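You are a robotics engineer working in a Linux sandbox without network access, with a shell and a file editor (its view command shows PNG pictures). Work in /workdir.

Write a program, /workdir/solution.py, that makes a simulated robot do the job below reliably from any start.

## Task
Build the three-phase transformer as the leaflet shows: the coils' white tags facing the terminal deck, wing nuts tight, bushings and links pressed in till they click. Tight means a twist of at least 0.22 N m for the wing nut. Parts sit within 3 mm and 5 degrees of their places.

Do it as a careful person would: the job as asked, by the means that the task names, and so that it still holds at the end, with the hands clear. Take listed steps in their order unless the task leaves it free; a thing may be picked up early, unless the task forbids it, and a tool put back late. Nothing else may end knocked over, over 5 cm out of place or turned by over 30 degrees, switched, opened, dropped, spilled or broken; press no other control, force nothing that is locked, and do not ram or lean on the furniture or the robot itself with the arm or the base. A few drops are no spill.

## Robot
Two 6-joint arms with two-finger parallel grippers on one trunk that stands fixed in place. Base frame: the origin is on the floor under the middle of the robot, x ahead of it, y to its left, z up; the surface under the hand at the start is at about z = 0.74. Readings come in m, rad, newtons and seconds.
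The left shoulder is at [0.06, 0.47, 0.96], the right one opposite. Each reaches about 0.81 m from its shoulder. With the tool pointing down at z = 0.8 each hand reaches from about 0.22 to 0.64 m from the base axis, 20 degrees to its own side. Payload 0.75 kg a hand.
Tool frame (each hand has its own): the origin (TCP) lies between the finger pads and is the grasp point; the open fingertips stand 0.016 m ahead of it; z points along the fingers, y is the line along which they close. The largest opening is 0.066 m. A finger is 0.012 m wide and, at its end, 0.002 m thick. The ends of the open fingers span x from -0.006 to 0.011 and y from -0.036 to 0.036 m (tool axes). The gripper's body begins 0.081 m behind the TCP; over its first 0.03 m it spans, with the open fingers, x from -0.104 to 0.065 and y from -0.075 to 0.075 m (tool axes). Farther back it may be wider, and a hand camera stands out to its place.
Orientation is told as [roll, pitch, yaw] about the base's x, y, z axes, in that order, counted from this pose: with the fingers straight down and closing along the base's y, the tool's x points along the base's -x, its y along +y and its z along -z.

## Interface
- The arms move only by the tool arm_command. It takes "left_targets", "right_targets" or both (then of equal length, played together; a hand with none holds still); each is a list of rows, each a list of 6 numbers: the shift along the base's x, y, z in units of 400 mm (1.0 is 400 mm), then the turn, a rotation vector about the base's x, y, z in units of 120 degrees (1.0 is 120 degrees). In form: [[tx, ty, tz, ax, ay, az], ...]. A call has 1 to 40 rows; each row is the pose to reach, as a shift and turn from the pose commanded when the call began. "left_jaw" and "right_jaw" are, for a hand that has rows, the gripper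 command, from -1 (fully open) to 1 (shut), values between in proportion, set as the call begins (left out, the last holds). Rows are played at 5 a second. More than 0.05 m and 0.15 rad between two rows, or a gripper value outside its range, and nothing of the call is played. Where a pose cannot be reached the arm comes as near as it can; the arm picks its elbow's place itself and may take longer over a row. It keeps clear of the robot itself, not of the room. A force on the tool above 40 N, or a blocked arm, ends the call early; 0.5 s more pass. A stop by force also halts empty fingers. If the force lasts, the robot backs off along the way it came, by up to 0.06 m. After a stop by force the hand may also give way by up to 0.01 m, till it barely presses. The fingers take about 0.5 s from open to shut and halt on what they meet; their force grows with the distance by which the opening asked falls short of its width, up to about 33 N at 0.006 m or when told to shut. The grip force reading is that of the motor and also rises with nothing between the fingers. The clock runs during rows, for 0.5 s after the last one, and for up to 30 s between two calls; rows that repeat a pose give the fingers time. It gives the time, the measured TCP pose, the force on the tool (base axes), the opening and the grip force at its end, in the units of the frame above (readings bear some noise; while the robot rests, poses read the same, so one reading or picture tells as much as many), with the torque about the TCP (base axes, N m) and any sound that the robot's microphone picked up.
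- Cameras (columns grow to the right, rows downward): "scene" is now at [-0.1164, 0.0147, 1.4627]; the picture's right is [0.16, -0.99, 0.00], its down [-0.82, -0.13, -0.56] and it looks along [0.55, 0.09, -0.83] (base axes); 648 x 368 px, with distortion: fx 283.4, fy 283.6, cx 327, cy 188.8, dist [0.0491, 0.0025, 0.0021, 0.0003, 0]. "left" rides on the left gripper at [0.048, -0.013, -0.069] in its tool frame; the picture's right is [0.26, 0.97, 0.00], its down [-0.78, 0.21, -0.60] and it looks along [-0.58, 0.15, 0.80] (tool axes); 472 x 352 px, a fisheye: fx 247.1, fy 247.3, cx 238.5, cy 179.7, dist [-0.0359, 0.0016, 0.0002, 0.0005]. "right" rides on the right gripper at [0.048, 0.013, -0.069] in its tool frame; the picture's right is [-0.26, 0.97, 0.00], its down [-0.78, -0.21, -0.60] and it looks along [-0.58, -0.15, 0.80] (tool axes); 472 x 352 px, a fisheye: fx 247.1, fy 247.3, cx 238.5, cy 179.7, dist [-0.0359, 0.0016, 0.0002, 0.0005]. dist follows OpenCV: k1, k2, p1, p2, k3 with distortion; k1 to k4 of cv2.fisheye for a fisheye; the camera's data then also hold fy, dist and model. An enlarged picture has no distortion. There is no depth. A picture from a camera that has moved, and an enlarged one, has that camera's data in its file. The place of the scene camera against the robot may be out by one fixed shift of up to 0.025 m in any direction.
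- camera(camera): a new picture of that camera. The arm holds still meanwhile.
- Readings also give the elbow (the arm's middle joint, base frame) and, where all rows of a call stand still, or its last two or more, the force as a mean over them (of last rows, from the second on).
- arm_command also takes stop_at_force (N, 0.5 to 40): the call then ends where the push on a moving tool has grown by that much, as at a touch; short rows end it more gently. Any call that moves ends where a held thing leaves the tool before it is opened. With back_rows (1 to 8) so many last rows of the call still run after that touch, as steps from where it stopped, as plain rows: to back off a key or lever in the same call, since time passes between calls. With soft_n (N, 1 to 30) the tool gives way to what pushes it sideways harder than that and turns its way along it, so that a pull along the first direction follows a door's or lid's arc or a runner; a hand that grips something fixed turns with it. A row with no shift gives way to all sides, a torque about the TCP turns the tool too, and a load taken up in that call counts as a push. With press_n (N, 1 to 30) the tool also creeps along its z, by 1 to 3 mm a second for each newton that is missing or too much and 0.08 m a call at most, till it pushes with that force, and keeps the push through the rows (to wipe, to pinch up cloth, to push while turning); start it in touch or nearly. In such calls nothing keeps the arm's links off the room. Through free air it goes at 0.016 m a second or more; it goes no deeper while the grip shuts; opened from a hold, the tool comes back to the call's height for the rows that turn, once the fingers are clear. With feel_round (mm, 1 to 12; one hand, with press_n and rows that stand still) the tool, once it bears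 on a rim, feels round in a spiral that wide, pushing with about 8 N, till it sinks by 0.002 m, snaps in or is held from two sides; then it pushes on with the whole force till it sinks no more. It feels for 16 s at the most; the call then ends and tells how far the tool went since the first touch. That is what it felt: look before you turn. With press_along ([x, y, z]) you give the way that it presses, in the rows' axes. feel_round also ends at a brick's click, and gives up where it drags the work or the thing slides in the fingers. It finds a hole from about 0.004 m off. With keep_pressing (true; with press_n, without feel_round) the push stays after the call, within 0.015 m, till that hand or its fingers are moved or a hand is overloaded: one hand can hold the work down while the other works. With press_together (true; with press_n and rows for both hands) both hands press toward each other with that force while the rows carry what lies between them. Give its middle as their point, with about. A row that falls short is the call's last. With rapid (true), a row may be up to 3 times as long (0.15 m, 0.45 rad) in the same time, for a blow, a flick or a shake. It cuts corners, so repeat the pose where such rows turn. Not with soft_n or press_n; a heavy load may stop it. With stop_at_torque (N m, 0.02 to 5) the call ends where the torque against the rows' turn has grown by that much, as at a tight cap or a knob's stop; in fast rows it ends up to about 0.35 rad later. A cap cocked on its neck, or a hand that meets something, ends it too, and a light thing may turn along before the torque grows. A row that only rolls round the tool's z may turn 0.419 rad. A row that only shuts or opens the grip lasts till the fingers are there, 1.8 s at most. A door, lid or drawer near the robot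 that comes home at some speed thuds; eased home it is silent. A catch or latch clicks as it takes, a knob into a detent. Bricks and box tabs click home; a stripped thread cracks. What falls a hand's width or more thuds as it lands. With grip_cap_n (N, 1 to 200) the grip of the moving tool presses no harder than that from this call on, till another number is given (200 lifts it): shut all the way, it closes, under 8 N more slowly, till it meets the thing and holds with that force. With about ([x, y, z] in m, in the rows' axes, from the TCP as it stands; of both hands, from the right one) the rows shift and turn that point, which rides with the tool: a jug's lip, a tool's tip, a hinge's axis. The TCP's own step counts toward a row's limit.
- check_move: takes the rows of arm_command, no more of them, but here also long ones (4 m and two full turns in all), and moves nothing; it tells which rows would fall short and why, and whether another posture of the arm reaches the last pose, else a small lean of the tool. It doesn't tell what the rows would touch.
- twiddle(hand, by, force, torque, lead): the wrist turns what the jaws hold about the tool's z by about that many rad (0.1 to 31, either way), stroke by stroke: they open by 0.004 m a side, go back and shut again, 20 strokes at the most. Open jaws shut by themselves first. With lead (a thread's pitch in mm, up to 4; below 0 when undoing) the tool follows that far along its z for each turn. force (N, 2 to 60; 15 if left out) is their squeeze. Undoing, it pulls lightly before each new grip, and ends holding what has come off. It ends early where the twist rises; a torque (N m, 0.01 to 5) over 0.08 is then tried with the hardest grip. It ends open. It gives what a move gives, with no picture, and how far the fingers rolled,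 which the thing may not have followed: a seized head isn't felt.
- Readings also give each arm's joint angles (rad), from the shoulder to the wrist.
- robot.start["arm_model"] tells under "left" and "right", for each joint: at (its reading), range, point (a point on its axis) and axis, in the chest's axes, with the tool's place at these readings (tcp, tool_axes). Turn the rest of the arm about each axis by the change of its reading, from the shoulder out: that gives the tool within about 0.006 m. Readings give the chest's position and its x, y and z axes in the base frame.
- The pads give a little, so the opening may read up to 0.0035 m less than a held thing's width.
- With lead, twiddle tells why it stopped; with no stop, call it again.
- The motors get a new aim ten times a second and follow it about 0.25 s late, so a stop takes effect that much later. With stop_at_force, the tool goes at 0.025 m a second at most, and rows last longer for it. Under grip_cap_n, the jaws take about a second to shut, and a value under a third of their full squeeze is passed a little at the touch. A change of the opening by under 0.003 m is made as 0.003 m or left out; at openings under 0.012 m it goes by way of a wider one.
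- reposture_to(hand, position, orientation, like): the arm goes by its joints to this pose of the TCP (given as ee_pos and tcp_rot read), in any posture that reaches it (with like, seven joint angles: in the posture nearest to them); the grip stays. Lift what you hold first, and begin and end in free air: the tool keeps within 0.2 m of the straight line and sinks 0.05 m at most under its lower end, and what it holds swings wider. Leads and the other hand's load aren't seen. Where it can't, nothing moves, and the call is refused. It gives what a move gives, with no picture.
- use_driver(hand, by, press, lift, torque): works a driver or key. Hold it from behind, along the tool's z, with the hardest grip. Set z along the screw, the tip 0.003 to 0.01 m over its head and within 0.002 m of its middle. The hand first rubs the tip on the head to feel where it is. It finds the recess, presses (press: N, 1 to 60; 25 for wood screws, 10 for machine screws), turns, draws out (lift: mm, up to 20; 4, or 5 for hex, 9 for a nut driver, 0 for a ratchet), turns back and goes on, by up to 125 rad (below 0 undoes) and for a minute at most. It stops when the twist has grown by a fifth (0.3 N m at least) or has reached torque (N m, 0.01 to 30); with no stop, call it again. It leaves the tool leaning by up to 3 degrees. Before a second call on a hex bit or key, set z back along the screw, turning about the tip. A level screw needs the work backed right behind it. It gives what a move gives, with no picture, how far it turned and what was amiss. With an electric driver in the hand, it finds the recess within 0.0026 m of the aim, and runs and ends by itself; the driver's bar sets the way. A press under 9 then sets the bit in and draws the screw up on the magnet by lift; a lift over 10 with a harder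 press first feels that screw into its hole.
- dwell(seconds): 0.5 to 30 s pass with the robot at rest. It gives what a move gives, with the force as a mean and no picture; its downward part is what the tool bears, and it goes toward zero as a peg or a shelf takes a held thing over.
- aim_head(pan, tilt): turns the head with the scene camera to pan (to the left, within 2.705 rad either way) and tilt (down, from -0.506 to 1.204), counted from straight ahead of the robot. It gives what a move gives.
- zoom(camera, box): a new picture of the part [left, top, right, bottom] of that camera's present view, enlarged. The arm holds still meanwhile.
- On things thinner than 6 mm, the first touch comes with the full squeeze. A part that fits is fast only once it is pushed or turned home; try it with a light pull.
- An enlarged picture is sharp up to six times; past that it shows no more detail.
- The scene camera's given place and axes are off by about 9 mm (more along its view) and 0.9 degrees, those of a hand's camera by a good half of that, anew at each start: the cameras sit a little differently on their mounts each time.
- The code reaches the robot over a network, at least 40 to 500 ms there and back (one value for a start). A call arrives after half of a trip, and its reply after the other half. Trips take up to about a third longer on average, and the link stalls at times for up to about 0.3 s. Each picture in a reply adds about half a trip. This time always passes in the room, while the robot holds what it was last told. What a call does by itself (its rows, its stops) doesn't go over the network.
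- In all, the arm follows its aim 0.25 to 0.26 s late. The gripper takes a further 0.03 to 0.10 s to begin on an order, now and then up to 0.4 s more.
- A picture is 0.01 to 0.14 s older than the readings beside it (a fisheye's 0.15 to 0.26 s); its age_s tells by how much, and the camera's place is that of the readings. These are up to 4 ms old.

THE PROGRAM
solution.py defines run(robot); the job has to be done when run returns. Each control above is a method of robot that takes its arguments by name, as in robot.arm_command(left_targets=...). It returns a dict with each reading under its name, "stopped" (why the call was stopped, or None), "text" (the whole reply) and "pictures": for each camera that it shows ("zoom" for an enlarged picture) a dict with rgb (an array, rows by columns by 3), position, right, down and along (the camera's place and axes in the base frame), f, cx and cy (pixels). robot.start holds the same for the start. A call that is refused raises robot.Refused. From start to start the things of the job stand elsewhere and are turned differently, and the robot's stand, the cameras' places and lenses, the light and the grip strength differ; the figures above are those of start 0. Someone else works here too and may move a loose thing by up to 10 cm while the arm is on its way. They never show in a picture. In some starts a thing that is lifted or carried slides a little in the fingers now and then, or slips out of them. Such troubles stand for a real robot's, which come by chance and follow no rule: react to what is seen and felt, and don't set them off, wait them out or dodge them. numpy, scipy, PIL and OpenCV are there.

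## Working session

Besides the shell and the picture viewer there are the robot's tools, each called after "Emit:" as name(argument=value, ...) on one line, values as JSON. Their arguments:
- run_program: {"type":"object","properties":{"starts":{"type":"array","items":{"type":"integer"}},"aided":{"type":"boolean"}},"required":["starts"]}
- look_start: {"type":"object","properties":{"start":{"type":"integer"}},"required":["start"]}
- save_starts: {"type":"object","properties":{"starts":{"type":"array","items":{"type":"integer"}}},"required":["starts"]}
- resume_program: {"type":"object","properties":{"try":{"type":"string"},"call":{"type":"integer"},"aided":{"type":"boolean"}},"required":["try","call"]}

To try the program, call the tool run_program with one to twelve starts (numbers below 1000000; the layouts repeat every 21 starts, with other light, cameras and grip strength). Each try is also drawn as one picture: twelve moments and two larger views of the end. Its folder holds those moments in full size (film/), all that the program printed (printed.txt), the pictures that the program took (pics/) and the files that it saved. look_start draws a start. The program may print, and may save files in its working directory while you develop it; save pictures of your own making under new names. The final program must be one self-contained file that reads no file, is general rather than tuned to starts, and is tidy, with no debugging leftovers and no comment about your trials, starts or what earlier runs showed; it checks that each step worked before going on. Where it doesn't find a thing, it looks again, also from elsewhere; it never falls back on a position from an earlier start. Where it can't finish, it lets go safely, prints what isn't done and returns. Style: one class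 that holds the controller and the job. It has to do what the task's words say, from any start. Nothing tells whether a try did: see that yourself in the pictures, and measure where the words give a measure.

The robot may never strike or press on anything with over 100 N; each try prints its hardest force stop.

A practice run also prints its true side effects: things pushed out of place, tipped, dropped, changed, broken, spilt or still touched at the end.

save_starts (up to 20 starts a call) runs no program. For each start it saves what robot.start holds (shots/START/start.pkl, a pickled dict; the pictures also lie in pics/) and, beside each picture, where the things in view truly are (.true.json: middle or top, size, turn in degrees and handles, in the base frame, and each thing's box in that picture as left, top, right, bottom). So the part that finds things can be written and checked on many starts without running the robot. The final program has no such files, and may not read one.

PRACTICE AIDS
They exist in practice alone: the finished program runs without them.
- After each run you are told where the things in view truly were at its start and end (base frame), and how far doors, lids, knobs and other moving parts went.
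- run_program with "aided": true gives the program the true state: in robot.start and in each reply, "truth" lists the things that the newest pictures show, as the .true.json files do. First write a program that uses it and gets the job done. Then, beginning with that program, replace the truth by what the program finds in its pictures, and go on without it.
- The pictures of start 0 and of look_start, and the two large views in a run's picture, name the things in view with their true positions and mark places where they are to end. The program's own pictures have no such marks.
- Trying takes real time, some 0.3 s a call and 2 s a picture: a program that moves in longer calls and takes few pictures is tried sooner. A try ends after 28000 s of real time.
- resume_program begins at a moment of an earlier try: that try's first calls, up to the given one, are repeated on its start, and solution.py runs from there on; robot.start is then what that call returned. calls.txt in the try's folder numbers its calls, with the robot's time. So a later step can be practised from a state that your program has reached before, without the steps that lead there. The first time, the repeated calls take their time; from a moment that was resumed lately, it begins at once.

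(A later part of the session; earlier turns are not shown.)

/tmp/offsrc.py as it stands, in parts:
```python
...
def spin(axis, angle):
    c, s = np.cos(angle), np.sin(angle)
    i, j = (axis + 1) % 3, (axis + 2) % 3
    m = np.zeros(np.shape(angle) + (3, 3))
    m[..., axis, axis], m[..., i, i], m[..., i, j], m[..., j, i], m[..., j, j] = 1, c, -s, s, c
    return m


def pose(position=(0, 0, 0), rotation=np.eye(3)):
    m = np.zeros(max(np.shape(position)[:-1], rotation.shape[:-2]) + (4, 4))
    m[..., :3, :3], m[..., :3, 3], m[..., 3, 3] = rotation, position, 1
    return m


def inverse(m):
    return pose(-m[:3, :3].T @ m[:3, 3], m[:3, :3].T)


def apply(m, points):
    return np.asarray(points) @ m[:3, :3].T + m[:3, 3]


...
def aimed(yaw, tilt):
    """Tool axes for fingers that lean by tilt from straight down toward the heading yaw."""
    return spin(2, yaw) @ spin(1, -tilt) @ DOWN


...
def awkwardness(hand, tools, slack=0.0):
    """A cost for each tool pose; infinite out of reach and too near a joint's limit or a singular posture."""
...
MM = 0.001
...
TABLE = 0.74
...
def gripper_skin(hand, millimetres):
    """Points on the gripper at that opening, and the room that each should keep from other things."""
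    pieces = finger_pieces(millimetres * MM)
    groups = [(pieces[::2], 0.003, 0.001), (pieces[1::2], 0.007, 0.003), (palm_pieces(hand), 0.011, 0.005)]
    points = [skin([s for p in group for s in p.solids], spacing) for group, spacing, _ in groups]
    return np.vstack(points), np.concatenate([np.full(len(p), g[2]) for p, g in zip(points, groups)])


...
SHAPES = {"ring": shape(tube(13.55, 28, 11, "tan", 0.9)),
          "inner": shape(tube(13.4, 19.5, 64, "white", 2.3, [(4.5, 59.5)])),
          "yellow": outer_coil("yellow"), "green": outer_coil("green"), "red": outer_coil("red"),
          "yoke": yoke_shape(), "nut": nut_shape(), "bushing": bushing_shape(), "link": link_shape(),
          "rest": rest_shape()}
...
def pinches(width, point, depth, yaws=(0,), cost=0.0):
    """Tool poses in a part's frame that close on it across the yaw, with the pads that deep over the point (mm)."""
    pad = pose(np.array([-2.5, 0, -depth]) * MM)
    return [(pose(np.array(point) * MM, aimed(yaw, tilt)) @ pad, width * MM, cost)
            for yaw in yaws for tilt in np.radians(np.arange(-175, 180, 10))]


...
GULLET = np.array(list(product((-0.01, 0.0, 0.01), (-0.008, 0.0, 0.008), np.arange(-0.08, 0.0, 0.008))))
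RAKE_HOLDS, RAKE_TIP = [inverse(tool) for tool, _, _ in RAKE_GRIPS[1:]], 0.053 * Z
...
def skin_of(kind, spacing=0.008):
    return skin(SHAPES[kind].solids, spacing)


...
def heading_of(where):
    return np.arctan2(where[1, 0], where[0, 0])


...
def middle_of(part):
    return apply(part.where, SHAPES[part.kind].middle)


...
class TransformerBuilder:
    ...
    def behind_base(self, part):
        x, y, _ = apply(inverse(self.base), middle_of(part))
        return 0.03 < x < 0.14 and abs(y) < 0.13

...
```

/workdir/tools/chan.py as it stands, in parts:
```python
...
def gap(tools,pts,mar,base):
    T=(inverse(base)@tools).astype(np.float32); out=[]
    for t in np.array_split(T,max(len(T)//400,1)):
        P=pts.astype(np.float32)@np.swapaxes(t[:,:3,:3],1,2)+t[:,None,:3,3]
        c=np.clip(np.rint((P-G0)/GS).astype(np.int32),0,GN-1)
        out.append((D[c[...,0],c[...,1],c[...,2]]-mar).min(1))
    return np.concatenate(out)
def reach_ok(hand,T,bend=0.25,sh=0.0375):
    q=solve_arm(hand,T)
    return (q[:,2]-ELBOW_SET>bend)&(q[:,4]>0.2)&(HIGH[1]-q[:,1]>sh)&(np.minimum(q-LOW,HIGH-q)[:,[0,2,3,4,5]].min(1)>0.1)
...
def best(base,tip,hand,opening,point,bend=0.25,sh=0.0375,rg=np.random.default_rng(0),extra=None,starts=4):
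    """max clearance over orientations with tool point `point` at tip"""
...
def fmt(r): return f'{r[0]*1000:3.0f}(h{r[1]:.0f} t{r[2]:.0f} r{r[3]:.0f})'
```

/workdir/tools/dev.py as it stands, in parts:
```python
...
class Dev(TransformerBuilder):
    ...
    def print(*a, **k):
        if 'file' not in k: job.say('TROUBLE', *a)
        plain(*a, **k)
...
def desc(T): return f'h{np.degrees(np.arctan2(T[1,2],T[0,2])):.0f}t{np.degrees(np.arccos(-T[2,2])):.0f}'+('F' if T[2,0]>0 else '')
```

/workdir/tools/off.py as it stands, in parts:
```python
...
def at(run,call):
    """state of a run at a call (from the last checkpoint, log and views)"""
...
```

```bash
cd /workdir
cat tools/chan.py; cat tools/off.py; cat src/kin.py | sed -n 1,142p
```

```text
"""signed-distance grid of base+leaflet (base frame), vectorised feasibility"""
from off import *
from scipy.ndimage import distance_transform_edt as edt
import os
G0=np.array([-0.16,-0.30,-0.03]); GS=0.0015; GN=np.array([280,400,220])
def make():
    g=np.stack(np.meshgrid(*[np.arange(n) for n in GN],indexing='ij'),-1).astype(np.float32)*GS+G0
    occ=g[...,2]<0
    for body in (BASE,LEAFLET):
        for P,m,h in zip(body.planes,body.middles,body.halves):
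            lo=np.clip(((m-h-G0)/GS).astype(int)-1,0,GN); hi=np.clip(((m+h-G0)/GS).astype(int)+2,0,GN); sl=tuple(slice(a,b) for a,b in zip(lo,hi))
            sub=g[sl]; ins=np.ones(sub.shape[:3],bool)
            for p in P: ins&=(sub@p[:3]+p[3])<=0
            occ[sl]|=ins
    d=np.where(occ,-(edt(occ)-0.5),edt(~occ)-0.5)*GS
    return d.astype(np.float32)
if os.path.exists('/tmp/sdf.npy'): D=np.load('/tmp/sdf.npy')
else: D=make(); np.save('/tmp/sdf.npy',D)
def gap(tools,pts,mar,base):
    T=(inverse(base)@tools).astype(np.float32); out=[]
    for t in np.array_split(T,max(len(T)//400,1)):
        P=pts.astype(np.float32)@np.swapaxes(t[:,:3,:3],1,2)+t[:,None,:3,3]
        c=np.clip(np.rint((P-G0)/GS).astype(np.int32),0,GN-1)
        out.append((D[c[...,0],c[...,1],c[...,2]]-mar).min(1))
    return np.concatenate(out)
def reach_ok(hand,T,bend=0.25,sh=0.0375):
    q=solve_arm(hand,T)
    return (q[:,2]-ELBOW_SET>bend)&(q[:,4]>0.2)&(HIGH[1]-q[:,1]>sh)&(np.minimum(q-LOW,HIGH-q)[:,[0,2,3,4,5]].min(1)>0.1)
def scan(base,tip,hand,openings=(0,),n=60000,rg=np.random.default_rng(0),bend=0.25,sh=0.0375,maxn=2500,ext=0.0):
    res=[]
    for o in openings:
        pts,mar=gripper_skin(hand,o)
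        for side in ((0,) if o<10 else (1,-1)):
            yaw,roll,tilt=rg.uniform((-2,-np.pi,0),(2,np.pi,1.4),(n,3)).T
            axes=aimed(yaw,tilt)@spin(2,roll)
            T=pose(tip-axes@(0.0025,side*(o/2+1)*MM,0.016+ext),axes)
            ok=np.nonzero(reach_ok(hand,T,bend,sh))[0][:maxn]
            if len(ok):
                g=gap(T[ok],pts,mar,base)
                res+=[(a,o,side,round(np.degrees(yaw[i])),round(np.degrees(tilt[i])),round(np.degrees(roll[i])),T[i]) for a,i in zip(g,ok)]
    res.sort(key=lambda e:-e[0]); return res
def show(r): return f'{sum(e[0]>0 for e in r):4d} '+(' '.join(f'({e[0]*1000:.0f} o{e[1]} h{e[3]} t{e[4]} r{e[5]})' for e in r[:2]))
def best(base,tip,hand,opening,point,bend=0.25,sh=0.0375,rg=np.random.default_rng(0),extra=None,starts=4):
    """max clearance over orientations with tool point `point` at tip"""
    pts,mar=gripper_skin(hand,opening)
    keep=np.zeros(len(pts),bool); keep[rg.choice(len(pts),900,replace=False)]=True
    if extra is not None: pts=np.vstack([pts,extra]); mar=np.r_[mar,np.zeros(len(extra))]; keep=np.r_[keep,np.ones(len(extra),bool)]
    def mk(a): ax=aimed(a[:,0],a[:,1])@spin(2,a[:,2]); return pose(tip-ax@point,ax)
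    a=rg.uniform((-2,0,-np.pi),(2,1.6,np.pi),(40000,3)); a=a[reach_ok(hand,mk(a),bend,sh)][:900]
    if not len(a): return (-0.099,)+(0,0,0)
    g=gap(mk(a),pts[keep],mar[keep],base); top=a[np.argsort(-g)[:starts*3]]
    for sg in (0.12,0.06,0.03):
        c=(top[:,None]+rg.normal(size=(len(top),14,3))*sg*[1,1,2]); c[:,0]=top
        T=mk(c.reshape(-1,3)); g=np.where(reach_ok(hand,T,bend,sh),gap(T,pts,mar,base),-1).reshape(len(top),-1)
        top=c[np.arange(len(top)),g.argmax(1)]; g=g.max(1); o=np.argsort(-g)[:starts]; top,g=top[o],g[o]
    return (g[0],*np.degrees(top[0]).round())
def fmt(r): return f'{r[0]*1000:3.0f}(h{r[1]:.0f} t{r[2]:.0f} r{r[3]:.0f})'
"""offline planner harness: s=offline(k) gives a builder with the surveyed layout k"""
import os,sys,subprocess,pickle,time
src=''
for f in 'head kin shapes vision models consts grips finding control survey planning handling raking mounting job'.split():
    if os.path.exists(f'/workdir/src/{f}.py'): src+=open(f'/workdir/src/{f}.py').read()+'\n\n'
open('/tmp/offsrc.py','w').write(src); exec(compile(src,'/tmp/offsrc.py','exec'))
from sm import mont
np.set_printoptions(suppress=True,linewidth=170,precision=3)
def offline(k):
    st=pickle.load(open(f'/workdir/shots/{k}/start.pkl','rb')); s=TransformerBuilder(SimpleNamespace(start=st,Refused=KeyError))
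    s.base,P,s.top=pickle.load(open(f'/workdir/v/lay{k}.pkl','rb')); s.fixtures=[PLATFORM,(LEAFLET,s.base)]
    s.parts=[SimpleNamespace(kind=p.kind,where=resting(p.kind,KIT[p.kind].ups[0],middle_of(p),np.arctan2(p.where[1,0],p.where[0,0])),seat=None,perch=None) for p in P]
    return s
def desc(T): return f'h{np.degrees(np.arctan2(T[1,2],T[0,2])):.0f}t{np.degrees(np.arccos(-T[2,2])):.0f}'+('F' if T[2,0]>0 else '')
def at(run,call):
    """state of a run at a call (from the last checkpoint, log and views)"""
    import glob; d=f'/workdir/runs/{run}/'; n=max(k for k in (int(f.split('_')[-1][:-4]) for f in glob.glob(d+'ckpt_*')) if k<=call)
    s=TransformerBuilder.__new__(TransformerBuilder); vars(s).update(pickle.load(open(d+f'ckpt_{n}.pkl','rb'))); s.reserved=[]
    if n<call:
        L=pickle.load(open(d+'log.pkl','rb')); V=[v for v in pickle.load(open(d+'views.pkl','rb')) if v['n']<=call][-1]
        s.take_readings([e['reply'] for e in L[:call] if 'left_ee_pos' in e['reply']][-1])
        for a,h in zip(s.arms,V['held']):
            if h: a.held=min(s.loose(h[0]),key=lambda p:np.linalg.norm(p.where[:3,3]-s.tool(a)[:3,3])); a.grip=h[1]
    return s
# ---------------------------------------------------------------- frames

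X, Y, Z = np.eye(3)
DOWN = np.diag([-1.0, 1.0, -1.0])


def turn(vector):
    return Rotation.from_rotvec(vector).as_matrix()


def turn_of(matrix):
    return Rotation.from_matrix(matrix[:3, :3]).as_rotvec()


def spin(axis, angle):
    c, s = np.cos(angle), np.sin(angle)
    i, j = (axis + 1) % 3, (axis + 2) % 3
    m = np.zeros(np.shape(angle) + (3, 3))
    m[..., axis, axis], m[..., i, i], m[..., i, j], m[..., j, i], m[..., j, j] = 1, c, -s, s, c
    return m


def pose(position=(0, 0, 0), rotation=np.eye(3)):
    m = np.zeros(max(np.shape(position)[:-1], rotation.shape[:-2]) + (4, 4))
    m[..., :3, :3], m[..., :3, 3], m[..., 3, 3] = rotation, position, 1
    return m


def inverse(m):
    return pose(-m[:3, :3].T @ m[:3, 3], m[:3, :3].T)


def apply(m, points):
    return np.asarray(points) @ m[:3, :3].T + m[:3, 3]


def unit(v):
    return v / np.maximum(np.linalg.norm(v, axis=-1, keepdims=True), 1e-12)


def wrap(angle):
    return (angle + np.pi) % (2 * np.pi) - np.pi


def aimed(yaw, tilt):
    """Tool axes for fingers that lean by tilt from straight down toward the heading yaw."""
    return spin(2, yaw) @ spin(1, -tilt) @ DOWN


# ---------------------------------------------------------------- arms

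SIDE = {"left": -1.0, "right": 1.0}
SHOULDER = {"left": np.array([0.06, 0.47, 0.96]), "right": np.array([0.06, -0.47, 0.96])}
UPPER, ELBOW_SET, FOREARM, HAND = 0.30585, 0.19595, 0.3, 0.1997
LOW = np.array([-3.054, -1.815, 0.035, -3.054, -1.833, -3.054])
HIGH = np.array([3.054, 1.222, 3.107, 3.054, 2.199, 3.054])
STIFFNESS = np.array([43.0, 265.0, 227.0, 78.0, 37.0, 10.4])
PLAY = np.array([1.0, 3.9, 0.6, 2.5, 2.5, 3.5]) * 1e-3
RUB = np.array([0.0, 0.5, 0.7, 0.0, 0.0, 0.0])


def chain(hand, q):
    """Tool pose, and a point and the direction of each joint's axis."""
    s, start = SIDE[hand], SHOULDER[hand]
    r1 = spin(2, s * q[0])
    elbow = start + r1 @ spin(1, q[1] + ELBOW_SET) @ Z * UPPER
    r3 = r1 @ spin(1, q[1] + q[2])
    wrist = elbow + r3[:, 2] * FOREARM
    r4 = r3 @ spin(2, s * q[3])
    r6 = r4 @ spin(1, q[4]) @ spin(2, s * q[5])
    points = np.array([start, start, elbow, wrist, wrist, wrist])
    axes = np.array([s * Z, r1[:, 1], r1[:, 1], s * r3[:, 2], r4[:, 1], s * r6[:, 2]])
    return pose(wrist + r6[:, 2] * HAND, r6), points, axes


def solve_arm(hand, tools):
    """Joint angles for one tool pose or many, with the elbow up and the wrist bent forward."""
    s = SIDE[hand]
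    v = tools[..., :3, 3] - tools[..., :3, 2] * HAND - SHOULDER[hand]
    far = np.linalg.norm(v, axis=-1)
    bend = np.arccos(np.clip((far ** 2 - UPPER ** 2 - FOREARM ** 2) / (2 * UPPER * FOREARM), -1, 1))
    heading = np.arctan2(v[..., 1], v[..., 0])
    lean = np.arccos(v[..., 2] / far) - np.arctan2(FOREARM * np.sin(bend), UPPER + FOREARM * np.cos(bend))
    m = np.swapaxes(spin(2, heading) @ spin(1, lean + bend), -1, -2) @ tools[..., :3, :3]
    return np.stack([s * heading, lean - ELBOW_SET, bend + ELBOW_SET, s * np.arctan2(m[..., 1, 2], m[..., 0, 2]),
                     np.arccos(np.clip(m[..., 2, 2], -1, 1)), s * np.arctan2(m[..., 2, 1], -m[..., 2, 0])], -1)


def jacobian(hand, q, point=None):
    tool, points, axes = chain(hand, q)
    return np.vstack([np.cross(axes, (tool[:3, 3] if point is None else point) - points).T, axes.T])


def droop(hand, q, load=0.0):
    """How far the weight of the arm and its load bends each soft joint, and the play that friction leaves it."""
    tool, points, axes = chain(hand, q)
    weights = [(points[2], 2, 14.0), (points[3] + 0.08 * tool[:3, 2], 6, 5.0), (tool[:3, 3], 6, load)]
    bent = sum((np.cross(at - points, -weight * Z) * axes).sum(1) * (np.arange(6) < bearers)
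               for at, bearers, weight in weights) / STIFFNESS
    return bent, PLAY + RUB * np.abs(bent)


def strain(q, load):
    """The moment that the shoulder bears in one posture or many."""
    upper, fore = q[..., 1] + ELBOW_SET, q[..., 1] + q[..., 2]
    outward = np.cos(q[..., 4]) * np.sin(fore) + np.sin(q[..., 4]) * np.cos(q[..., 3]) * np.cos(fore)
    return (6.65 + load * UPPER) * np.sin(upper) + (4.18 + load * FOREARM) * np.sin(fore) + (1.0 + load * HAND) * outward


def shoulder_held(hand, q, angle):
    """The posture with the shoulder at this angle instead, and the tool at the same height and slant."""
    height = UPPER * (np.cos(q[1] + ELBOW_SET) - np.cos(angle + ELBOW_SET)) + FOREARM * np.cos(q[1] + q[2])
    other = np.r_[q[0], angle, np.arccos(np.clip(height / FOREARM, -1, 1)) - angle, q[3:]]
    tool, points, _ = chain(hand, q)
    return solve_arm(hand, pose(chain(hand, other)[1][3] - points[3]) @ tool)


def awkwardness(hand, tools, slack=0.0):
    """A cost for each tool pose; infinite out of reach and too near a joint's limit or a singular posture."""
    q = solve_arm(hand, tools)
    bend, wrist = q[..., 2] - ELBOW_SET, q[..., 4]
    room = (np.minimum(q - LOW, HIGH - q) * [1, 4, 1, 1, 1, 1]).min(-1)
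    cost = 3 * np.maximum(0.6 - bend, 0) + 2 * np.maximum(0.5 - wrist, 0) + 2 * np.maximum(0.4 - room, 0)
    return np.where(np.minimum(np.minimum(bend, wrist) - 0.1, room) < 0.15 - slack, np.inf, cost + 0.1 * q[..., 3] ** 2)


def permitted(q):
    """The nearest posture that keeps off the joints' limits, the stretched elbow and the straight wrist."""
    return np.clip(q, np.maximum(LOW + 0.1, [-4, -4, 0.4, -4, 0.2, -4]), HIGH - [0.1, 0.0, 0.1, 0.1, 0.1, 0.1])


def between(first, last, share):
    """The pose that share of the way from first to last."""
    return pose(first[:3, 3] + share * (last - first)[:3, 3],
                turn(share * turn_of(last[:3, :3] @ first[:3, :3].T)) @ first[:3, :3])


def joint_steps(hand, first, last, stride=0.028, swing=0.11):
    """Joint angles on the straight way between two postures, so close that the tool makes short steps."""
    rates = [jacobian(hand, first + share * (last - first)) @ (last - first) for share in (0, 0.25, 0.5, 0.75, 1)]
    count = int(max(max(np.linalg.norm(r[:3]) / stride, np.linalg.norm(r[3:]) / swing) for r in rates)) + 1
    return [first + (last - first) * (i + 1) / count for i in range(count)]
```

```bash
cd /workdir/tools && ls ../runs/037_start53 | head -20; cat > s1.py <<'E'
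from chan import *
import glob
for run in ('037_start53','037_start74','036_start32'):
    n=min(int(f.split('_')[-1][:-4]) for f in glob.glob(f'/workdir/runs/{run}/ckpt_*'))
    s=at(run,n)
    print(run,n,'base',s.base[:3,3],np.degrees(heading_of(s.base)))
    for p in s.parts:
        if s.behind_base(p):
            w=inverse(s.base)@p.where; print(p.kind,apply(w,SHAPES[p.kind].middle)*1000); print(w)
E
python s1.py; grep -n "nut" ../runs/036_start32/say.txt | cut -c1-220 | head -40
```

```text
calls.txt
ckpt_113.pkl
ckpt_132.pkl
ckpt_148.pkl
ckpt_164.pkl
ckpt_180.pkl
ckpt_193.pkl
ckpt_199.pkl
ckpt_221.pkl
ckpt_241.pkl
ckpt_257.pkl
ckpt_285.pkl
ckpt_292.pkl
ckpt_308.pkl
ckpt_58.pkl
ckpt_75.pkl
film
film.png
log.pkl
pics
037_start53 58 base [0.571 0.029 0.74 ] 0.5174771604140871
nut [51.978 16.907  8.03 ]
[[ 0.512 -0.002  0.859  0.043]
 [ 0.859  0.001 -0.512  0.023]
 [ 0.     1.     0.003  0.008]
 [ 0.     0.     0.     1.   ]]
037_start74 58 base [0.571 0.028 0.74 ] 0.5413920156294234
nut [51.977 17.205  8.068]
[[ 0.527 -0.006  0.85   0.043]
 [ 0.85   0.004 -0.527  0.023]
 [-0.     1.     0.007  0.008]
 [ 0.     0.     0.     1.   ]]
036_start32 58 base [0.571 0.028 0.74 ] 0.4705896946809301
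nut [51.447 17.179  8.03 ]
[[ 0.543 -0.002  0.84   0.042]
 [ 0.84   0.002 -0.543  0.023]
 [ 0.     1.     0.003  0.008]
 [ 0.     0.     0.     1.   ]]
2:[58 v25 129s] MOVE nut left slide rake 4.4 [623.  45. 748.] h-50t38F [ 14. 125.  -0.] w24
37:[105 v40 266s]   RAKE nut 4.6 [620.  47. 748.] h-58t40F h-110t47F [ 15. 119.  -0.]
40:[108 v41 284s]    part nut 0.69/13 [ 0.4 -0.2 -0.1] [-0.   0.  -4.1]
59:[133 v51 318s]   RAKE nut 4.4 [620.  70. 748.] h-47t32F h-120t30F [15. 95. -0.]
62:[136 v52 340s]    part nut 0.84/8 [ 0.3  0.9 -0.1] [11.   3.3 -6.3]
80:[160 v62 373s]   RAKE nut 4.9 [622.  73. 748.] h-43t34F h-123t21F [13. 89. -0.]
83:[163 v63 398s]    part nut 0.00/0 [0. 0. 0.] [-9.4 -6.6 -0.1]
96:[174 v67 418s]   RAKE nut 4.8 [620.  74. 748.] h-55t36F h-118t38F [14. 89. -0.]
99:[177 v68 440s]    part nut 0.92/8 [-0.6 -1.5  0. ] [ 10.    5.4 -10.7]
110:[185 v70 458s]   RAKE nut 5.1 [619.  74. 748.] h-53t35F h-117t37F [15. 89. -0.]
113:[188 v71 480s]    part nut 0.48/10 [-0.6 -0.9  0. ] [ 9.5  6.3 -3.5]
128:[201 v75 501s]   RAKE nut 5.4 [620.  74. 748.] h-44t35F h-117t25F [14. 89. -0.]
131:[204 v76 522s]    part nut 0.00/0 [-0.9 -0.8  0. ] [-0.  -0.  -2.4]
402:[543 v179 1242s] MOVE nut left seat d0 L0 2.5 [616. 232. 751.] h-34t25 h-30t25 [571.  96. 873.] w36 a0 M9.7/12.2
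403:[546 v180 1250s]    part nut 0.01/106 [-0.  -0.2  0. ] [-0. -0.  0.]
404:[546 v180 1250s] TROUBLE look round nut
405:[547 v181 1250s] TROUBLE nut: the part is not where it was thought to be
407:[558 v189 1261s] SURVEY missing ['nut']
408:[559 v190 1261s] INSPECT nut False 0.21 [0. 0. 0.] [0. 0. 0.] []
410:[566 v192 1300s] MOVE nut right seat d0 L0 3.2 [ 393. -256.  748.] h1t15F h30t75 [571.  96. 873.] w36 a0 M6.5/12.2
411:[570 v193 1316s]    part nut 0.86/105 [-1.4  0.   0.1] [ 0.8 -0.8 -3.4]
413:[572 v194 1319s]    part nut 0.79/110 [-0.2  0.3 -0.4] [-0.1  0.9 -0. ]
429:[590 v197 1351s] checkpoint nut on
432:[596 v198 1375s]     nut True 0.87 yaw 113 z 5.5 []
436:[605 v199 1392s]     nut True 0.84 yaw 159 z 4.6 []
440:[613 v200 1407s]     nut True 0.82 yaw 66 z 4.4 []
445:[623 v201 1428s]     nut True 0.84 yaw 101 z 4.0 []
451:[630 v202 1441s]     nut True 0.66 yaw 32 z 3.8 []
456:[640 v203 1456s]     nut True 0.68 yaw 81 z 3.2 []
460:[649 v204 1475s]     nut True 0.86 yaw 103 z 2.8 []
464:[658 v205 1494s]     nut True 0.68 yaw 94 z 2.3 []
468:[663 v206 1505s]     nut True 0.81 yaw 94 z 2.9 []
472:[672 v207 1519s]     nut True 0.86 yaw 102 z 2.1 []
478:[690 v208 1548s]     nut True 0.8 yaw 100 z 1.5 []
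482:[706 v209 1573s]     nut True 0.78 yaw 98 z 0.9 []
487:[723 v210 1601s]     nut True 0.83 yaw 101 z 0.3 []
491:[739 v211 1626s]     nut True 0.73 yaw 96 z -0.4 []
495:[755 v212 1652s]     nut True 0.78 yaw 98 z -0.6 []
500:[772 v213 1679s]     nut True 0.89 yaw 115 z -1.1 []
502:[775 v214 1688s] INSPECT nut True 0.88 [ 0.1 -0.1 -0.3] [  0.2   0.4 114.8] []
```

```bash
cd /workdir/tools && sed -n 30,150p ../runs/036_start32/say.txt | cut -c1-170
```

```text
[97 v36 249s]      glide True err [3.  3.  0.1] [ 2. -7.  8.] F [1. 0. 1.] w 39.5
[98 v37 249s]    part bushing 0.61/133 [ 0.2 -0.  -0.4] [-0.2  0.   0. ]
[99 v37 251s]      glide True err [ 0.8 -0.6 -0.8] [ 4. -4. -3.] F [0. 2. 2.] w 39.5
[100 v37 253s]      shut w 22.9 g 33.2 T [-0.11 -0.01 -0.05]
[101 v37 255s]      glide True err [0.4 0.2 1. ] [2. 7. 2.] F [ 2.  2. -4.] w 22.9
[102 v38 255s]    load True 0.68 4 [0.2 0.2 0.3] [-0.7 -0.9 -0.5]
[105 v40 266s]    load True 0.66 4 [ 0. -0. -0.] [ 0.1 -0.   0.1]
[105 v40 266s]   RAKE nut 4.6 [620.  47. 748.] h-58t40F h-110t47F [ 15. 119.  -0.]
[106 v40 282s]        rake [55. 15. 41.] err [ 1.4  2.  -2.5] [ 7. -7.  4.] F [-4.  2. -0.] w 22.9
[107 v40 284s]        rake [55. 15. 20.] err [ 1.1  2.3 -0.7] [-0.  3. -0.] F [-1.  2.  2.] w 22.9
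[108 v41 284s]    part nut 0.69/13 [ 0.4 -0.2 -0.1] [-0.   0.  -4.1]
[109 v41 286s]        rake [55. 14. 20.] err [ 2.1  3.1 -0.6] [ 8. -5. -8.] F [-2.  5.  2.] w 22.9
[109 v41 286s]      glide True err [ 2.1  2.7 -0.3] [ 8. -5. -8.] F [-2.  5.  2.] w 22.9
[110 v41 287s]        rake [55. 14. 20.] err [ 3.   3.3 -0.3] [-1. -1.  7.] F [ 4.  0. -5.] w 22.9
[110 v41 287s]      glide True err [ 2.7  3.4 -0.3] [-1. -1.  7.] F [ 4.  0. -5.] w 22.9
[111 v41 288s]        rake [55. 14. 20.] err [3.2 3.5 0.1] [-3. -1. 12.] F [ 8. -3. -5.] w 22.9
[111 v41 288s]      glide True err [ 2.8  3.8 -0. ] [-3. -1. 12.] F [ 8. -3. -5.] w 22.9
[112 v41 290s]        rake [55. 14. 13.] err [3.4 2.2 7.2] [-9. -6.  5.] F [-3.  4.  1.] w 22.9
[113 v41 291s]        rake [55. 14.  6.] err [0.9 0.4 2.4] [-3.  3. 11.] F [-2.  1.  2.] w 22.9
[114 v41 292s]        rake [55. 14.  6.] err [0.4 0.3 2.6] [0. 5. 1.] F [-7.  4.  2.] w 22.9
[115 v41 294s]        rake [58. 32.  6.] err [-1.9 -5.1 -0.4] [  2. -11.  -3.] F [ 7. -4. -3.] w 22.9
[118 v43 296s]        rake [60. 50.  6.] err [-0.1  6.8 -3.2] [ 5. 10.  0.] F [-4.  2.  1.] w 22.9
[119 v43 298s]        rake [63. 68.  6.] err [-1.5 -3.  -0.1] [ 2. -1. -5.] F [ 8. -4. -3.] w 22.9
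[122 v45 301s]        rake [65. 86.  6.] err [2.9 0.1 3.4] [-2. -8. -3.] F [ 8. -3. -2.] w 22.9
[123 v45 302s]        rake [ 67. 104.   6.] err [-1.   1.3 -3.2] [3. 3. 0.] F [ 8. -3. -3.] w 22.9
[126 v47 305s]        rake [ 70. 121.   6.] err [-1.4 -2.1 -1.1] [-5. -0. -5.] F [ 8. -4. -3.] w 22.9
[127 v47 306s]        rake [ 71. 133.   6.] err [-0.3  1.5  0.1] [-2.  1.  3.] F [-7.  4.  0.] w 22.9
[130 v49 310s]        rake [ 71. 133.  41.] err [ 0.9  1.5 -1.2] [6. 4. 4.] F [ 1. -1. -3.] w 22.9
[133 v51 318s]    load True 0.72 4 [-0.  -0.1  0.1] [ 0.2 -0.   0.1]
[133 v51 318s]   RAKE nut 4.4 [620.  70. 748.] h-47t32F h-120t30F [15. 95. -0.]
[134 v51 338s]        rake [55. 43. 41.] err [ 1.7  1.4 -1.8] [-1.  2. -6.] F [ 0. -0.  0.] w 22.9
[135 v51 340s]        rake [55. 43. 20.] err [-2.5 -0.8 -4. ] [ 1. 12. -0.] F [-2.  1.  2.] w 22.9
[136 v52 340s]    part nut 0.84/8 [ 0.3  0.9 -0.1] [11.   3.3 -6.3]
[137 v52 342s]        rake [56. 44. 20.] err [-0.1 -0.6 -3.5] [ 2. -2.  1.] F [ 9. -5. -3.] w 22.9
[139 v54 342s]      glide True err [-0.8 -0.4 -3.6] [ 2. -1.  0.] F [ 9. -5. -3.] w 22.9
[140 v54 344s]        rake [56. 44. 20.] err [-0.5 -1.6 -0.1] [-3. -2. -2.] F [ 8. -4. -3.] w 22.9
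[140 v54 344s]      glide True err [-0.5 -1.5 -0.1] [-3. -2. -2.] F [ 8. -4. -3.] w 22.9
[141 v54 346s]        rake [56. 44. 20.] err [-0.8 -0.9  0.1] [-3. -1.  1.] F [ 9. -5. -3.] w 22.9
[141 v54 346s]      glide True err [-0.8 -0.7  0. ] [-3. -1.  1.] F [ 9. -5. -3.] w 22.9
[142 v54 347s]        rake [56. 44. 13.] err [-2.3 -0.9 -2.1] [-1.  7. -3.] F [-6.  4.  0.] w 22.9
[143 v54 348s]        rake [56. 44.  6.] err [1.4 1.3 0.7] [ 3. -3.  5.] F [-7.  5. -0.] w 22.9
[144 v54 349s]        rake [56. 44.  6.] err [2.3 0.3 0.4] [-7. -5.  3.] F [ 5. -1.  3.] w 22.9
[145 v54 351s]        rake [59. 62.  6.] err [-1.3  1.  -2.7] [ 9.  4. -4.] F [10. -6. -4.] w 22.9
[148 v56 353s]        rake [62. 79.  6.] err [-2.2 -0.1 -0.1] [-1. 10. -3.] F [-8.  3.  0.] w 22.9
[149 v56 355s]        rake [64. 97.  6.] err [-1.4  1.6 -4.7] [6. 9. 6.] F [-3.  2. -1.] w 22.9
[152 v58 358s]        rake [ 67. 115.   6.] err [ 2.5 -1.7  1.2] [ -5. -10.   2.] F [ 7. -5. -2.] w 22.9
[153 v58 359s]        rake [ 70. 133.   6.] err [-1.6  1.5  2.4] [ 2.  7. -3.] F [-8.  4.  0.] w 22.9
[156 v60 361s]        rake [ 71. 139.   6.] err [-0.8 -0.7 -0.9] [ 3.  1. -1.] F [-8.  5.  0.] w 22.9
[157 v60 364s]        rake [ 71. 139.  41.] err [ 1.  -1.1 -3.1] [-0.  3. -3.] F [-2.  2.  1.] w 22.9
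[160 v62 373s]    load True 0.59 4 [-0.2  0.3 -0.3] [-0.5 -0.8 -0.4]
[160 v62 373s]   RAKE nut 4.9 [622.  73. 748.] h-43t34F h-123t21F [13. 89. -0.]
[161 v62 396s]        rake [48. 23. 41.] err [ 0.4 -2.5  8.4] [ -5. -18.  -8.] F [1. 0. 0.] w 22.9
[162 v62 398s]        rake [48. 23. 20.] err [6.2 2.7 6.5] [-6. -2. 16.] F [ 8. -4.  3.] w 22.9
[163 v63 398s]    part nut 0.00/0 [0. 0. 0.] [-9.4 -6.6 -0.1]
[164 v63 400s]        rake [48. 23. 20.] err [4.  2.4 3.6] [-7. -6. 16.] F [ 8. -5.  2.] w 22.9
[164 v63 400s]      glide True err [3.4 2.8 3.5] [-7. -6. 16.] F [ 8. -5.  2.] w 22.9
[165 v63 402s]        rake [48. 23. 20.] err [4.6 2.7 1. ] [-5.  0. 14.] F [-3.  3.  8.] w 22.9
[167 v65 402s]      glide True err [3.8 3.3 0.7] [-5.  2. 13.] F [-3.  3.  8.] w 22.9
[168 v65 404s]        rake [48. 23. 20.] err [4.7 2.9 2. ] [-8. -4. 15.] F [ 18. -10.  -1.] w 22.9
[168 v65 404s]      glide True err [4.2 3.3 1.9] [-8. -4. 15.] F [ 18. -10.  -1.] w 22.9
[169 v65 405s]        rake [48. 23. 13.] err [4.8 2.1 8.2] [-9. -2. 11.] F [-3.  4. 17.] w 22.9
[170 v65 407s]        rake [53. 25. 66.] err [-14.7   5.7 -29.7] [ 40.  43. -16.] F [ 1. -1. -3.] w 22.9
[170 v65 407s]      glide True err [-12.2   3.5 -29.2] [ 40.  43. -16.] F [ 1. -1. -3.] w 22.9
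[171 v65 409s]        rake [38. 31. 66.] err [0.6 0.8 0.2] [ 2. -2.  3.] F [ 1. -1. -4.] w 22.9
[171 v65 409s]      glide True err [0.4 0.7 0.3] [ 2. -2.  3.] F [ 1. -1. -4.] w 22.9
[174 v67 418s]    load True 0.72 4 [ 0.  -0.1 -0.1] [0.2 0.  0.2]
[174 v67 418s]   RAKE nut 4.8 [620.  74. 748.] h-55t36F h-118t38F [14. 89. -0.]
[175 v67 438s]        rake [50. 18. 41.] err [2.1 0.7 2.2] [-1. -8.  1.] F [-2.  1.  0.] w 22.9
[176 v67 440s]        rake [50. 18. 20.] err [-1.3  0.6 -3.2] [ 4.  9. -2.] F [ 2. -1.  2.] w 22.9
[177 v68 440s]    part nut 0.92/8 [-0.6 -1.5  0. ] [ 10.    5.4 -10.7]
[178 v68 442s]        rake [49. 16. 20.] err [ 1.   3.3 -2.6] [12. -0.  1.] F [ 7. -2. -5.] w 22.9
[178 v68 442s]      glide True err [ 1.   2.8 -2.2] [12. -0.  1.] F [ 7. -2. -5.] w 22.9
[179 v68 443s]        rake [49. 16. 20.] err [-0.2  2.6 -1.5] [4. 8. 3.] F [10. -5. -5.] w 22.9
[179 v68 443s]      glide True err [ 0.1  2.4 -1.5] [4. 8. 3.] F [10. -5. -5.] w 22.9
[180 v68 445s]        rake [49. 16. 20.] err [-0.6  2.1 -1.1] [1. 8. 1.] F [ 3. -0. -5.] w 22.9
[180 v68 445s]      glide True err [-0.2  2.1 -1.1] [1. 8. 1.] F [ 3. -0. -5.] w 22.9
[181 v68 446s]        rake [49. 16. 13.] err [1.7 1.6 4.4] [-7.  1.  5.] F [-10.   8.   7.] w 22.9
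[182 v68 448s]        rake [51. 18. 62.] err [ 1.3 -2.5  2. ] [-7. -3.  6.] F [ 5. -2. -3.] w 22.9
[182 v68 448s]      glide True err [ 1.  -2.1  1.8] [-7. -3.  6.] F [ 5. -2. -3.] w 22.9
[185 v70 458s]    load True 0.65 4 [-0.   0.1  0.1] [-0.3 -0.  -0.2]
[185 v70 458s]   RAKE nut 5.1 [619.  74. 748.] h-53t35F h-117t37F [15. 89. -0.]
[186 v70 478s]        rake [50. 19. 41.] err [ 4.6 -1.8  9.9] [ 0. -4. -5.] F [ 1. -1. -0.] w 22.9
[187 v70 480s]        rake [50. 19. 20.] err [-2.6  1.3 -5.6] [ 4. 14.  1.] F [1. 0. 8.] w 22.9
[188 v71 480s]    part nut 0.48/10 [-0.6 -0.9  0. ] [ 9.5  6.3 -3.5]
[189 v71 482s]        rake [50. 19. 20.] err [-0.1  1.7  0.2] [1. 3. 8.] F [ 0. -0. -4.] w 22.9
[191 v73 482s]      glide True err [-1.1  1.5  0.6] [1. 4. 7.] F [ 0. -0. -4.] w 22.9
[192 v73 484s]        rake [50. 19. 20.] err [-1.8  0.7 -1.9] [4. 2. 0.] F [0. 0. 0.] w 22.9
[192 v73 484s]      glide True err [-1.7  0.5 -1.8] [4. 2. 0.] F [0. 0. 0.] w 22.9
[193 v73 485s]        rake [50. 19. 20.] err [-1.1 -0.3 -1.9] [ 5.  2. -8.] F [-4.  2. -0.] w 22.9
[193 v73 485s]      glide True err [-0.8 -0.6 -1.7] [ 5.  2. -8.] F [-4.  2. -0.] w 22.9
[194 v73 487s]        rake [50. 19. 13.] err [ 2.5 -0.1  3.4] [-2. -8.  3.] F [-1.  2.  5.] w 22.9
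[195 v73 488s]        rake [50. 19.  6.] err [ 6.5  1.5 11.8] [-21. -10.  21.] F [ 9. -4.  2.] w 22.9
[196 v73 489s]        rake [50. 19.  6.] err [ 6.5  1.9 10.6] [-12. -15.   2.] F [-13.  11.  17.] w 22.9
[197 v73 491s]        rake [56. 21. 62.] err [ -6.2   4.3 -25.6] [18. 34.  5.] F [ 3. -2. -3.] w 22.9
[197 v73 491s]      glide True err [ -4.8   3.5 -25.3] [18. 34.  5.] F [ 3. -2. -3.] w 22.9
[198 v73 493s]        rake [50. 25. 61.] err [-0.6 -0.5  1.1] [-1.  3. -6.] F [-0. -1. -2.] w 22.9
[198 v73 493s]      glide True err [-0.3 -0.5  1. ] [-1.  3. -6.] F [-0. -1. -2.] w 22.9
[201 v75 501s]    load True 0.77 4 [ 0.  -0.2  0.1] [0.5 0.2 0.3]
[201 v75 501s]   RAKE nut 5.4 [620.  74. 748.] h-44t35F h-117t25F [14. 89. -0.]
[202 v75 520s]        rake [51. 19. 41.] err [1.8 0.9 2. ] [-1.  6.  4.] F [ 4. -3. -0.] w 22.9
[203 v75 522s]        rake [51. 19. 20.] err [-0.8  0.9  6.6] [  8.  -1. -17.] F [-16.  11.   6.] w 22.9
[204 v76 522s]    part nut 0.00/0 [-0.9 -0.8  0. ] [-0.  -0.  -2.4]
[205 v76 524s]        rake [51. 19. 20.] err [1.1 0.1 6.7] [  4.  -9. -14.] F [-17.  15.  18.] w 22.9
[207 v78 524s]      glide True err [0.4 0.1 6.5] [  5.  -9. -14.] F [-17.  15.  18.] w 22.9
[208 v78 526s]    robot: arm_command ['stopped in row 3 (left hand): the force on the tool passed its limit at 42 N (the readings are from after the stop); the commanded 
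[208 v78 526s]        rake [51. 19. 20.] err [1.2 0.3 7.3] [  6. -14. -20.] F [-6.  5.  7.] w 22.9
[208 v78 526s]      glide False err [ 0.9 -0.1  7.5] [  6. -14. -20.] F [-6.  5.  7.] w 22.9
[209 v78 528s]        rake [51. 19. 20.] err [ 1.5 -0.2  7.3] [ -2. -11. -10.] F [-9.  8. 13.] w 22.9
[211 v80 528s]      glide True err [ 0.5 -0.2  7.3] [-3. -8. -8.] F [-9.  8. 13.] w 22.9
[212 v80 530s]        rake [51. 19. 13.] err [11.5  1.4 19.9] [-30. -23.  37.] F [ 6. -2.  8.] w 22.9
[213 v80 532s]        rake [62. 21. 78.] err [-11.8   0.7 -28. ] [ 30.  34. -12.] F [ 2. -1. -3.] w 22.9
[213 v80 532s]      glide True err [ -9.8  -0.9 -27.3] [ 30.  34. -12.] F [ 2. -1. -3.] w 22.9
[214 v80 534s]        rake [50. 21. 77.] err [-0.8 -0.6  0.7] [-2. -2. -6.] F [ 2. -1. -2.] w 22.9
[214 v80 534s]      glide True err [-0.8 -0.5  0.7] [-2. -2. -6.] F [ 2. -1. -2.] w 22.9
[217 v82 543s]    load True 0.77 4 [ 0.1 -0.1  0. ] [0.2 0.2 0.1]
[219 v83 554s]    load True 0.68 4 [ 0.1  0.  -0. ] [-0.  0. -0.]
[220 v83 556s]      glide True err [-2.2 -3.   0.9] [-11.   2.  -0.] F [-2. -1.  2.] w 22.9
[221 v83 558s]      glide True err [ 0.2  0.6 -0.1] [-0.  2. -0.] F [-2. -2.  1.] w 22.9
[223 v83 561s]      glide True err [0.7 0.9 0.3] [7. 3. 0.] F [-0. -1. -3.] w 40.8
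[224 v84 561s]    part bushing 0.62/145 [4.7 1.  0.3] [ 0.2  0.  -0.6]
[224 v84 561s] MOVE ring left seat d15 L0 3.6 [273. 190. 746.] h-165t55 h0t55 [571.  28. 789.] w56 a0 M7.7/12.2
```

```bash
cd /workdir/tools && cat > s2.py <<'E'
from chan import *
import sys
base=pose((0.571,0.0285,TABLE),spin(2,0.009))
al=pinches(23.4,(0,0,5),11)
# angle between tool z and bushing axis
holds=[]
for tool,_,_ in al:
    a=np.degrees(np.arctan2(tool[0,2],tool[2,2]))
    if abs(a)<100: holds.append((round(a),inverse(tool)))
print([a for a,_ in holds]); print([round(np.degrees(np.arctan2(inverse(h)[0,2],inverse(h)[2,2]))) for h in RAKE_HOLDS])
sk=skin_of('bushing',0.004)
for a,h in holds:
    if a not in (-85,-65,-55,-45,-35,-15,15,35,45,55,65,85): continue
    row=[]
    for x,y in ((55,14),(52,-3),(60,-3),(52,25)):
        tip=apply(base,(x*MM,y*MM,0.006))
        r=best(base,tip,'left',24,apply(h,RAKE_TIP),extra=apply(h,sk[sk[:,2]<0.046]))
        row.append(fmt(r))
    print(a,*row,flush=True)
E
time python s2.py
```

```text
[-5, -15, -25, -35, -45, -55, -65, -75, -85, -95, 95, 85, 75, 65, 55, 45, 35, 25, 15, 5]
[-45, 45, 35]
-15   7(h-75 t55 r-79)  -1(h-1 t49 r-3)  -1(h-2 t53 r0)   7(h-76 t48 r-87)
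-35   6(h-69 t56 r-76)   0(h-3 t50 r2)  -1(h-5 t51 r2)   8(h-73 t56 r-64)
-45   3(h-65 t60 r-71)  -1(h-2 t61 r-1)   1(h-4 t58 r2)   7(h-66 t55 r-72)
-55   1(h-65 t63 r-64)   1(h-3 t58 r-2)  -1(h-4 t63 r-1)   6(h-67 t63 r-57)
-65  -3(h-35 t35 r-67)   0(h-7 t64 r4)  -3(h-45 t42 r-81)   2(h-60 t61 r-68)
-85  -4(h-36 t38 r-80)  -9(h-28 t62 r23)  -6(h-42 t50 r-83)  -5(h-30 t33 r-80)
85  -5(h-46 t58 r108)  -9(h-26 t55 r-145) -10(h-41 t51 r122)  -4(h-41 t49 r115)
65   1(h-63 t60 r114)  -3(h-58 t58 r109)  -4(h-52 t58 r109)   7(h-65 t55 r119)
55   1(h-64 t55 r116)  -1(h-55 t46 r101)  -2(h-57 t60 r110)   7(h-68 t59 r115)
45   7(h-67 t55 r108)   1(h-58 t44 r109)   0(h-55 t47 r101)   7(h-68 t56 r109)
35   5(h-69 t56 r101)   2(h-63 t41 r109)   1(h-60 t45 r104)   7(h-74 t61 r120)
15   6(h-74 t44 r84)  -1(h-3 t47 r-183)   0(h-70 t47 r88)   8(h-76 t41 r89)
real	0m7.025s
user	0m6.446s
sys	0m0.687s
```

```bash
cd /workdir/tools && cat > s3.py <<'E'
from chan import *
from scipy.ndimage import minimum_filter1d, maximum_filter
import sys
s=at('037_start53',58); base=s.base
nut=[p for p in s.parts if s.behind_base(p)][0]
rg=np.random.default_rng(0)
def maps(part,ahead):
    frame=pose(middle_of(part)*[1,1,0]+TABLE*Z,np.array([ahead,np.cross(Z,ahead),Z]).T)
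    pts=apply(inverse(frame)@part.where,skin_of(part.kind,0.0008))
    top=np.zeros((200,200)); c=(pts[:,:2]/MM+100).round().astype(int); np.maximum.at(top,tuple(c.T),pts[:,2])
    shadow=minimum_filter1d(np.maximum.accumulate(top[::-1])[::-1],7,axis=1)
    return frame,maximum_filter(top,3),shadow
sk=skin_of('bushing',0.002); sk4=skin_of('bushing',0.004)
def seated(tools,hold,M):
    frame,top,shadow=M
    T=inverse(frame)@tools@hold; P=sk@np.swapaxes(T[:,:3,:3],1,2)+T[:,None,:3,3]
    c=np.clip((P[...,:2]/MM+100).round().astype(int),0,199)
    drop=(P[...,2]-np.maximum(top[c[...,0],c[...,1]],0.003)).min(1)
    hook=(shadow[c[...,0],c[...,1]]-P[...,2]).max(1)+drop
    return pose(-drop[:,None]*Z)@tools,hook
ahead=base[:3,1]
pts,mar=gripper_skin('left',24)
for dy in (0,0.025,0.05):
  part=SimpleNamespace(kind='nut',where=pose(dy*ahead)@nut.where); M=maps(part,ahead)
  for hi,hold in enumerate(RAKE_HOLDS):
    ex=np.vstack([apply(hold,sk4),GULLET]); P=np.vstack([pts,ex]); mm=np.r_[mar,np.zeros(len(ex))]
    row=[]
    for need in (0.004,0.006,0.009):
        def ev(a):
            T=pose(middle_of(part)+np.c_[a[:,3:],np.zeros(len(a))],aimed(a[:,0],a[:,1])@spin(2,a[:,2]))@pose(-RAKE_TIP)@inverse(hold)
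            g=np.full(len(a),-1.0); ok=np.nonzero(reach_ok('left',T,0.2,0.02))[0][:3000]
            T[ok],h=seated(T[ok],hold,M); good=(h>need)&reach_ok('left',T[ok]); ok=ok[good]
            if len(ok): g[ok]=gap(T[ok],P,mm,base)
            return g,T
        a=rg.uniform((-np.pi,0,-np.pi,-0.02,-0.04),(np.pi,1.4,np.pi,0.02,0.01),(60000,5)); g,T=ev(a); top=a[np.argsort(-g)[:16]]
        for sg in (0.12,0.08,0.05,0.03):
            c=top[:,None]+rg.normal(size=(len(top),30,5))*sg*[1,1,1,0.03,0.03]; c[:,0]=top
            g=ev(c.reshape(-1,5))[0].reshape(len(top),-1); top=c[np.arange(len(top)),g.argmax(1)]; g=g.max(1)
        i=g.argmax(); T=ev(top[i:i+1])[1][0]; tip=apply(inverse(base)@T@hold,RAKE_TIP)*1000
        row.append(f'{g[i]*1000:4.1f} {desc(T)} b{desc(T@hold)} {tip.round()} aw{awkwardness("left",T):.1f}')
    print(dy,hi,' | '.join(row),flush=True)
E
time python s3.py
```

```text
0 0 -3.8 h-44t36 bh-142t24F [48.  6. 12.] aw1.0 | -4.5 h-13t33F bh-69t57F [ 45. -16.  11.] aw0.1 | -7.3 h-26t44 bh62t13F [ 56. -14.   4.] aw0.8
0 1 -0.4 h-63t52F bh-126t40 [64.  7.  6.] aw0.6 | -1.5 h-52t43F bh-119t45 [62. -8.  5.] aw0.7 | -6.5 h-59t47F bh-134t14F [ 53. -11.   4.] aw0.3
0 2  1.8 h-54t42F bh-108t41 [63.  5.  6.] aw0.1 | -2.8 h-46t36F bh-118t21 [62.  6.  4.] aw1.0 | -3.8 h-64t41F bh-125t23 [44. -9.  7.] awinf
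0.025 0 11.3 h-72t59 bh-127t52F [50. 26. 13.] aw0.6 |  6.3 h-71t63 bh-123t57F [47. 13. 12.] aw0.7 | -2.8 h-41t33 bh-142t25F [45. 17.  7.] aw0.7
0.025 1  6.8 h-63t59F bh-118t52 [64. 23.  8.] aw0.2 |  4.8 h-70t59F bh-123t31F [63. 35.  5.] aw0.4 |  1.9 h-55t37F bh-131t39 [47. 13.  8.] aw0.5
0.025 2  4.5 h-67t58F bh-108t61 [66. 21.  7.] aw0.6 |  5.6 h-70t45F bh-117t52 [47. 14. 12.] aw0.6 |  2.4 h-64t38F bh-119t42 [47. 10.  8.] aw0.7
0.05 0 12.7 h-74t59 bh-129t42 [49. 54. 13.] aw0.2 |  9.8 h-65t56 bh-119t58F [47. 28. 11.] aw0.2 |  8.2 h-77t63 bh-126t35 [45. 42.  8.] aw0.6
0.05 1 12.7 h-67t57F bh-121t57 [49. 43. 14.] aw0.2 |  9.8 h-71t60F bh-126t49 [46. 38. 10.] aw0.2 |  8.2 h-69t62F bh-122t53 [49. 36.  9.] aw0.2
0.05 2 12.7 h-58t37F bh-110t47 [50. 50. 14.] aw0.0 | 10.7 h-66t38F bh-116t48 [48. 43. 12.] aw0.1 |  5.4 h-63t39 bh-110t51 [44. 32.  9.] aw0.0
real	0m17.418s
user	0m14.826s
sys	0m2.738s
```

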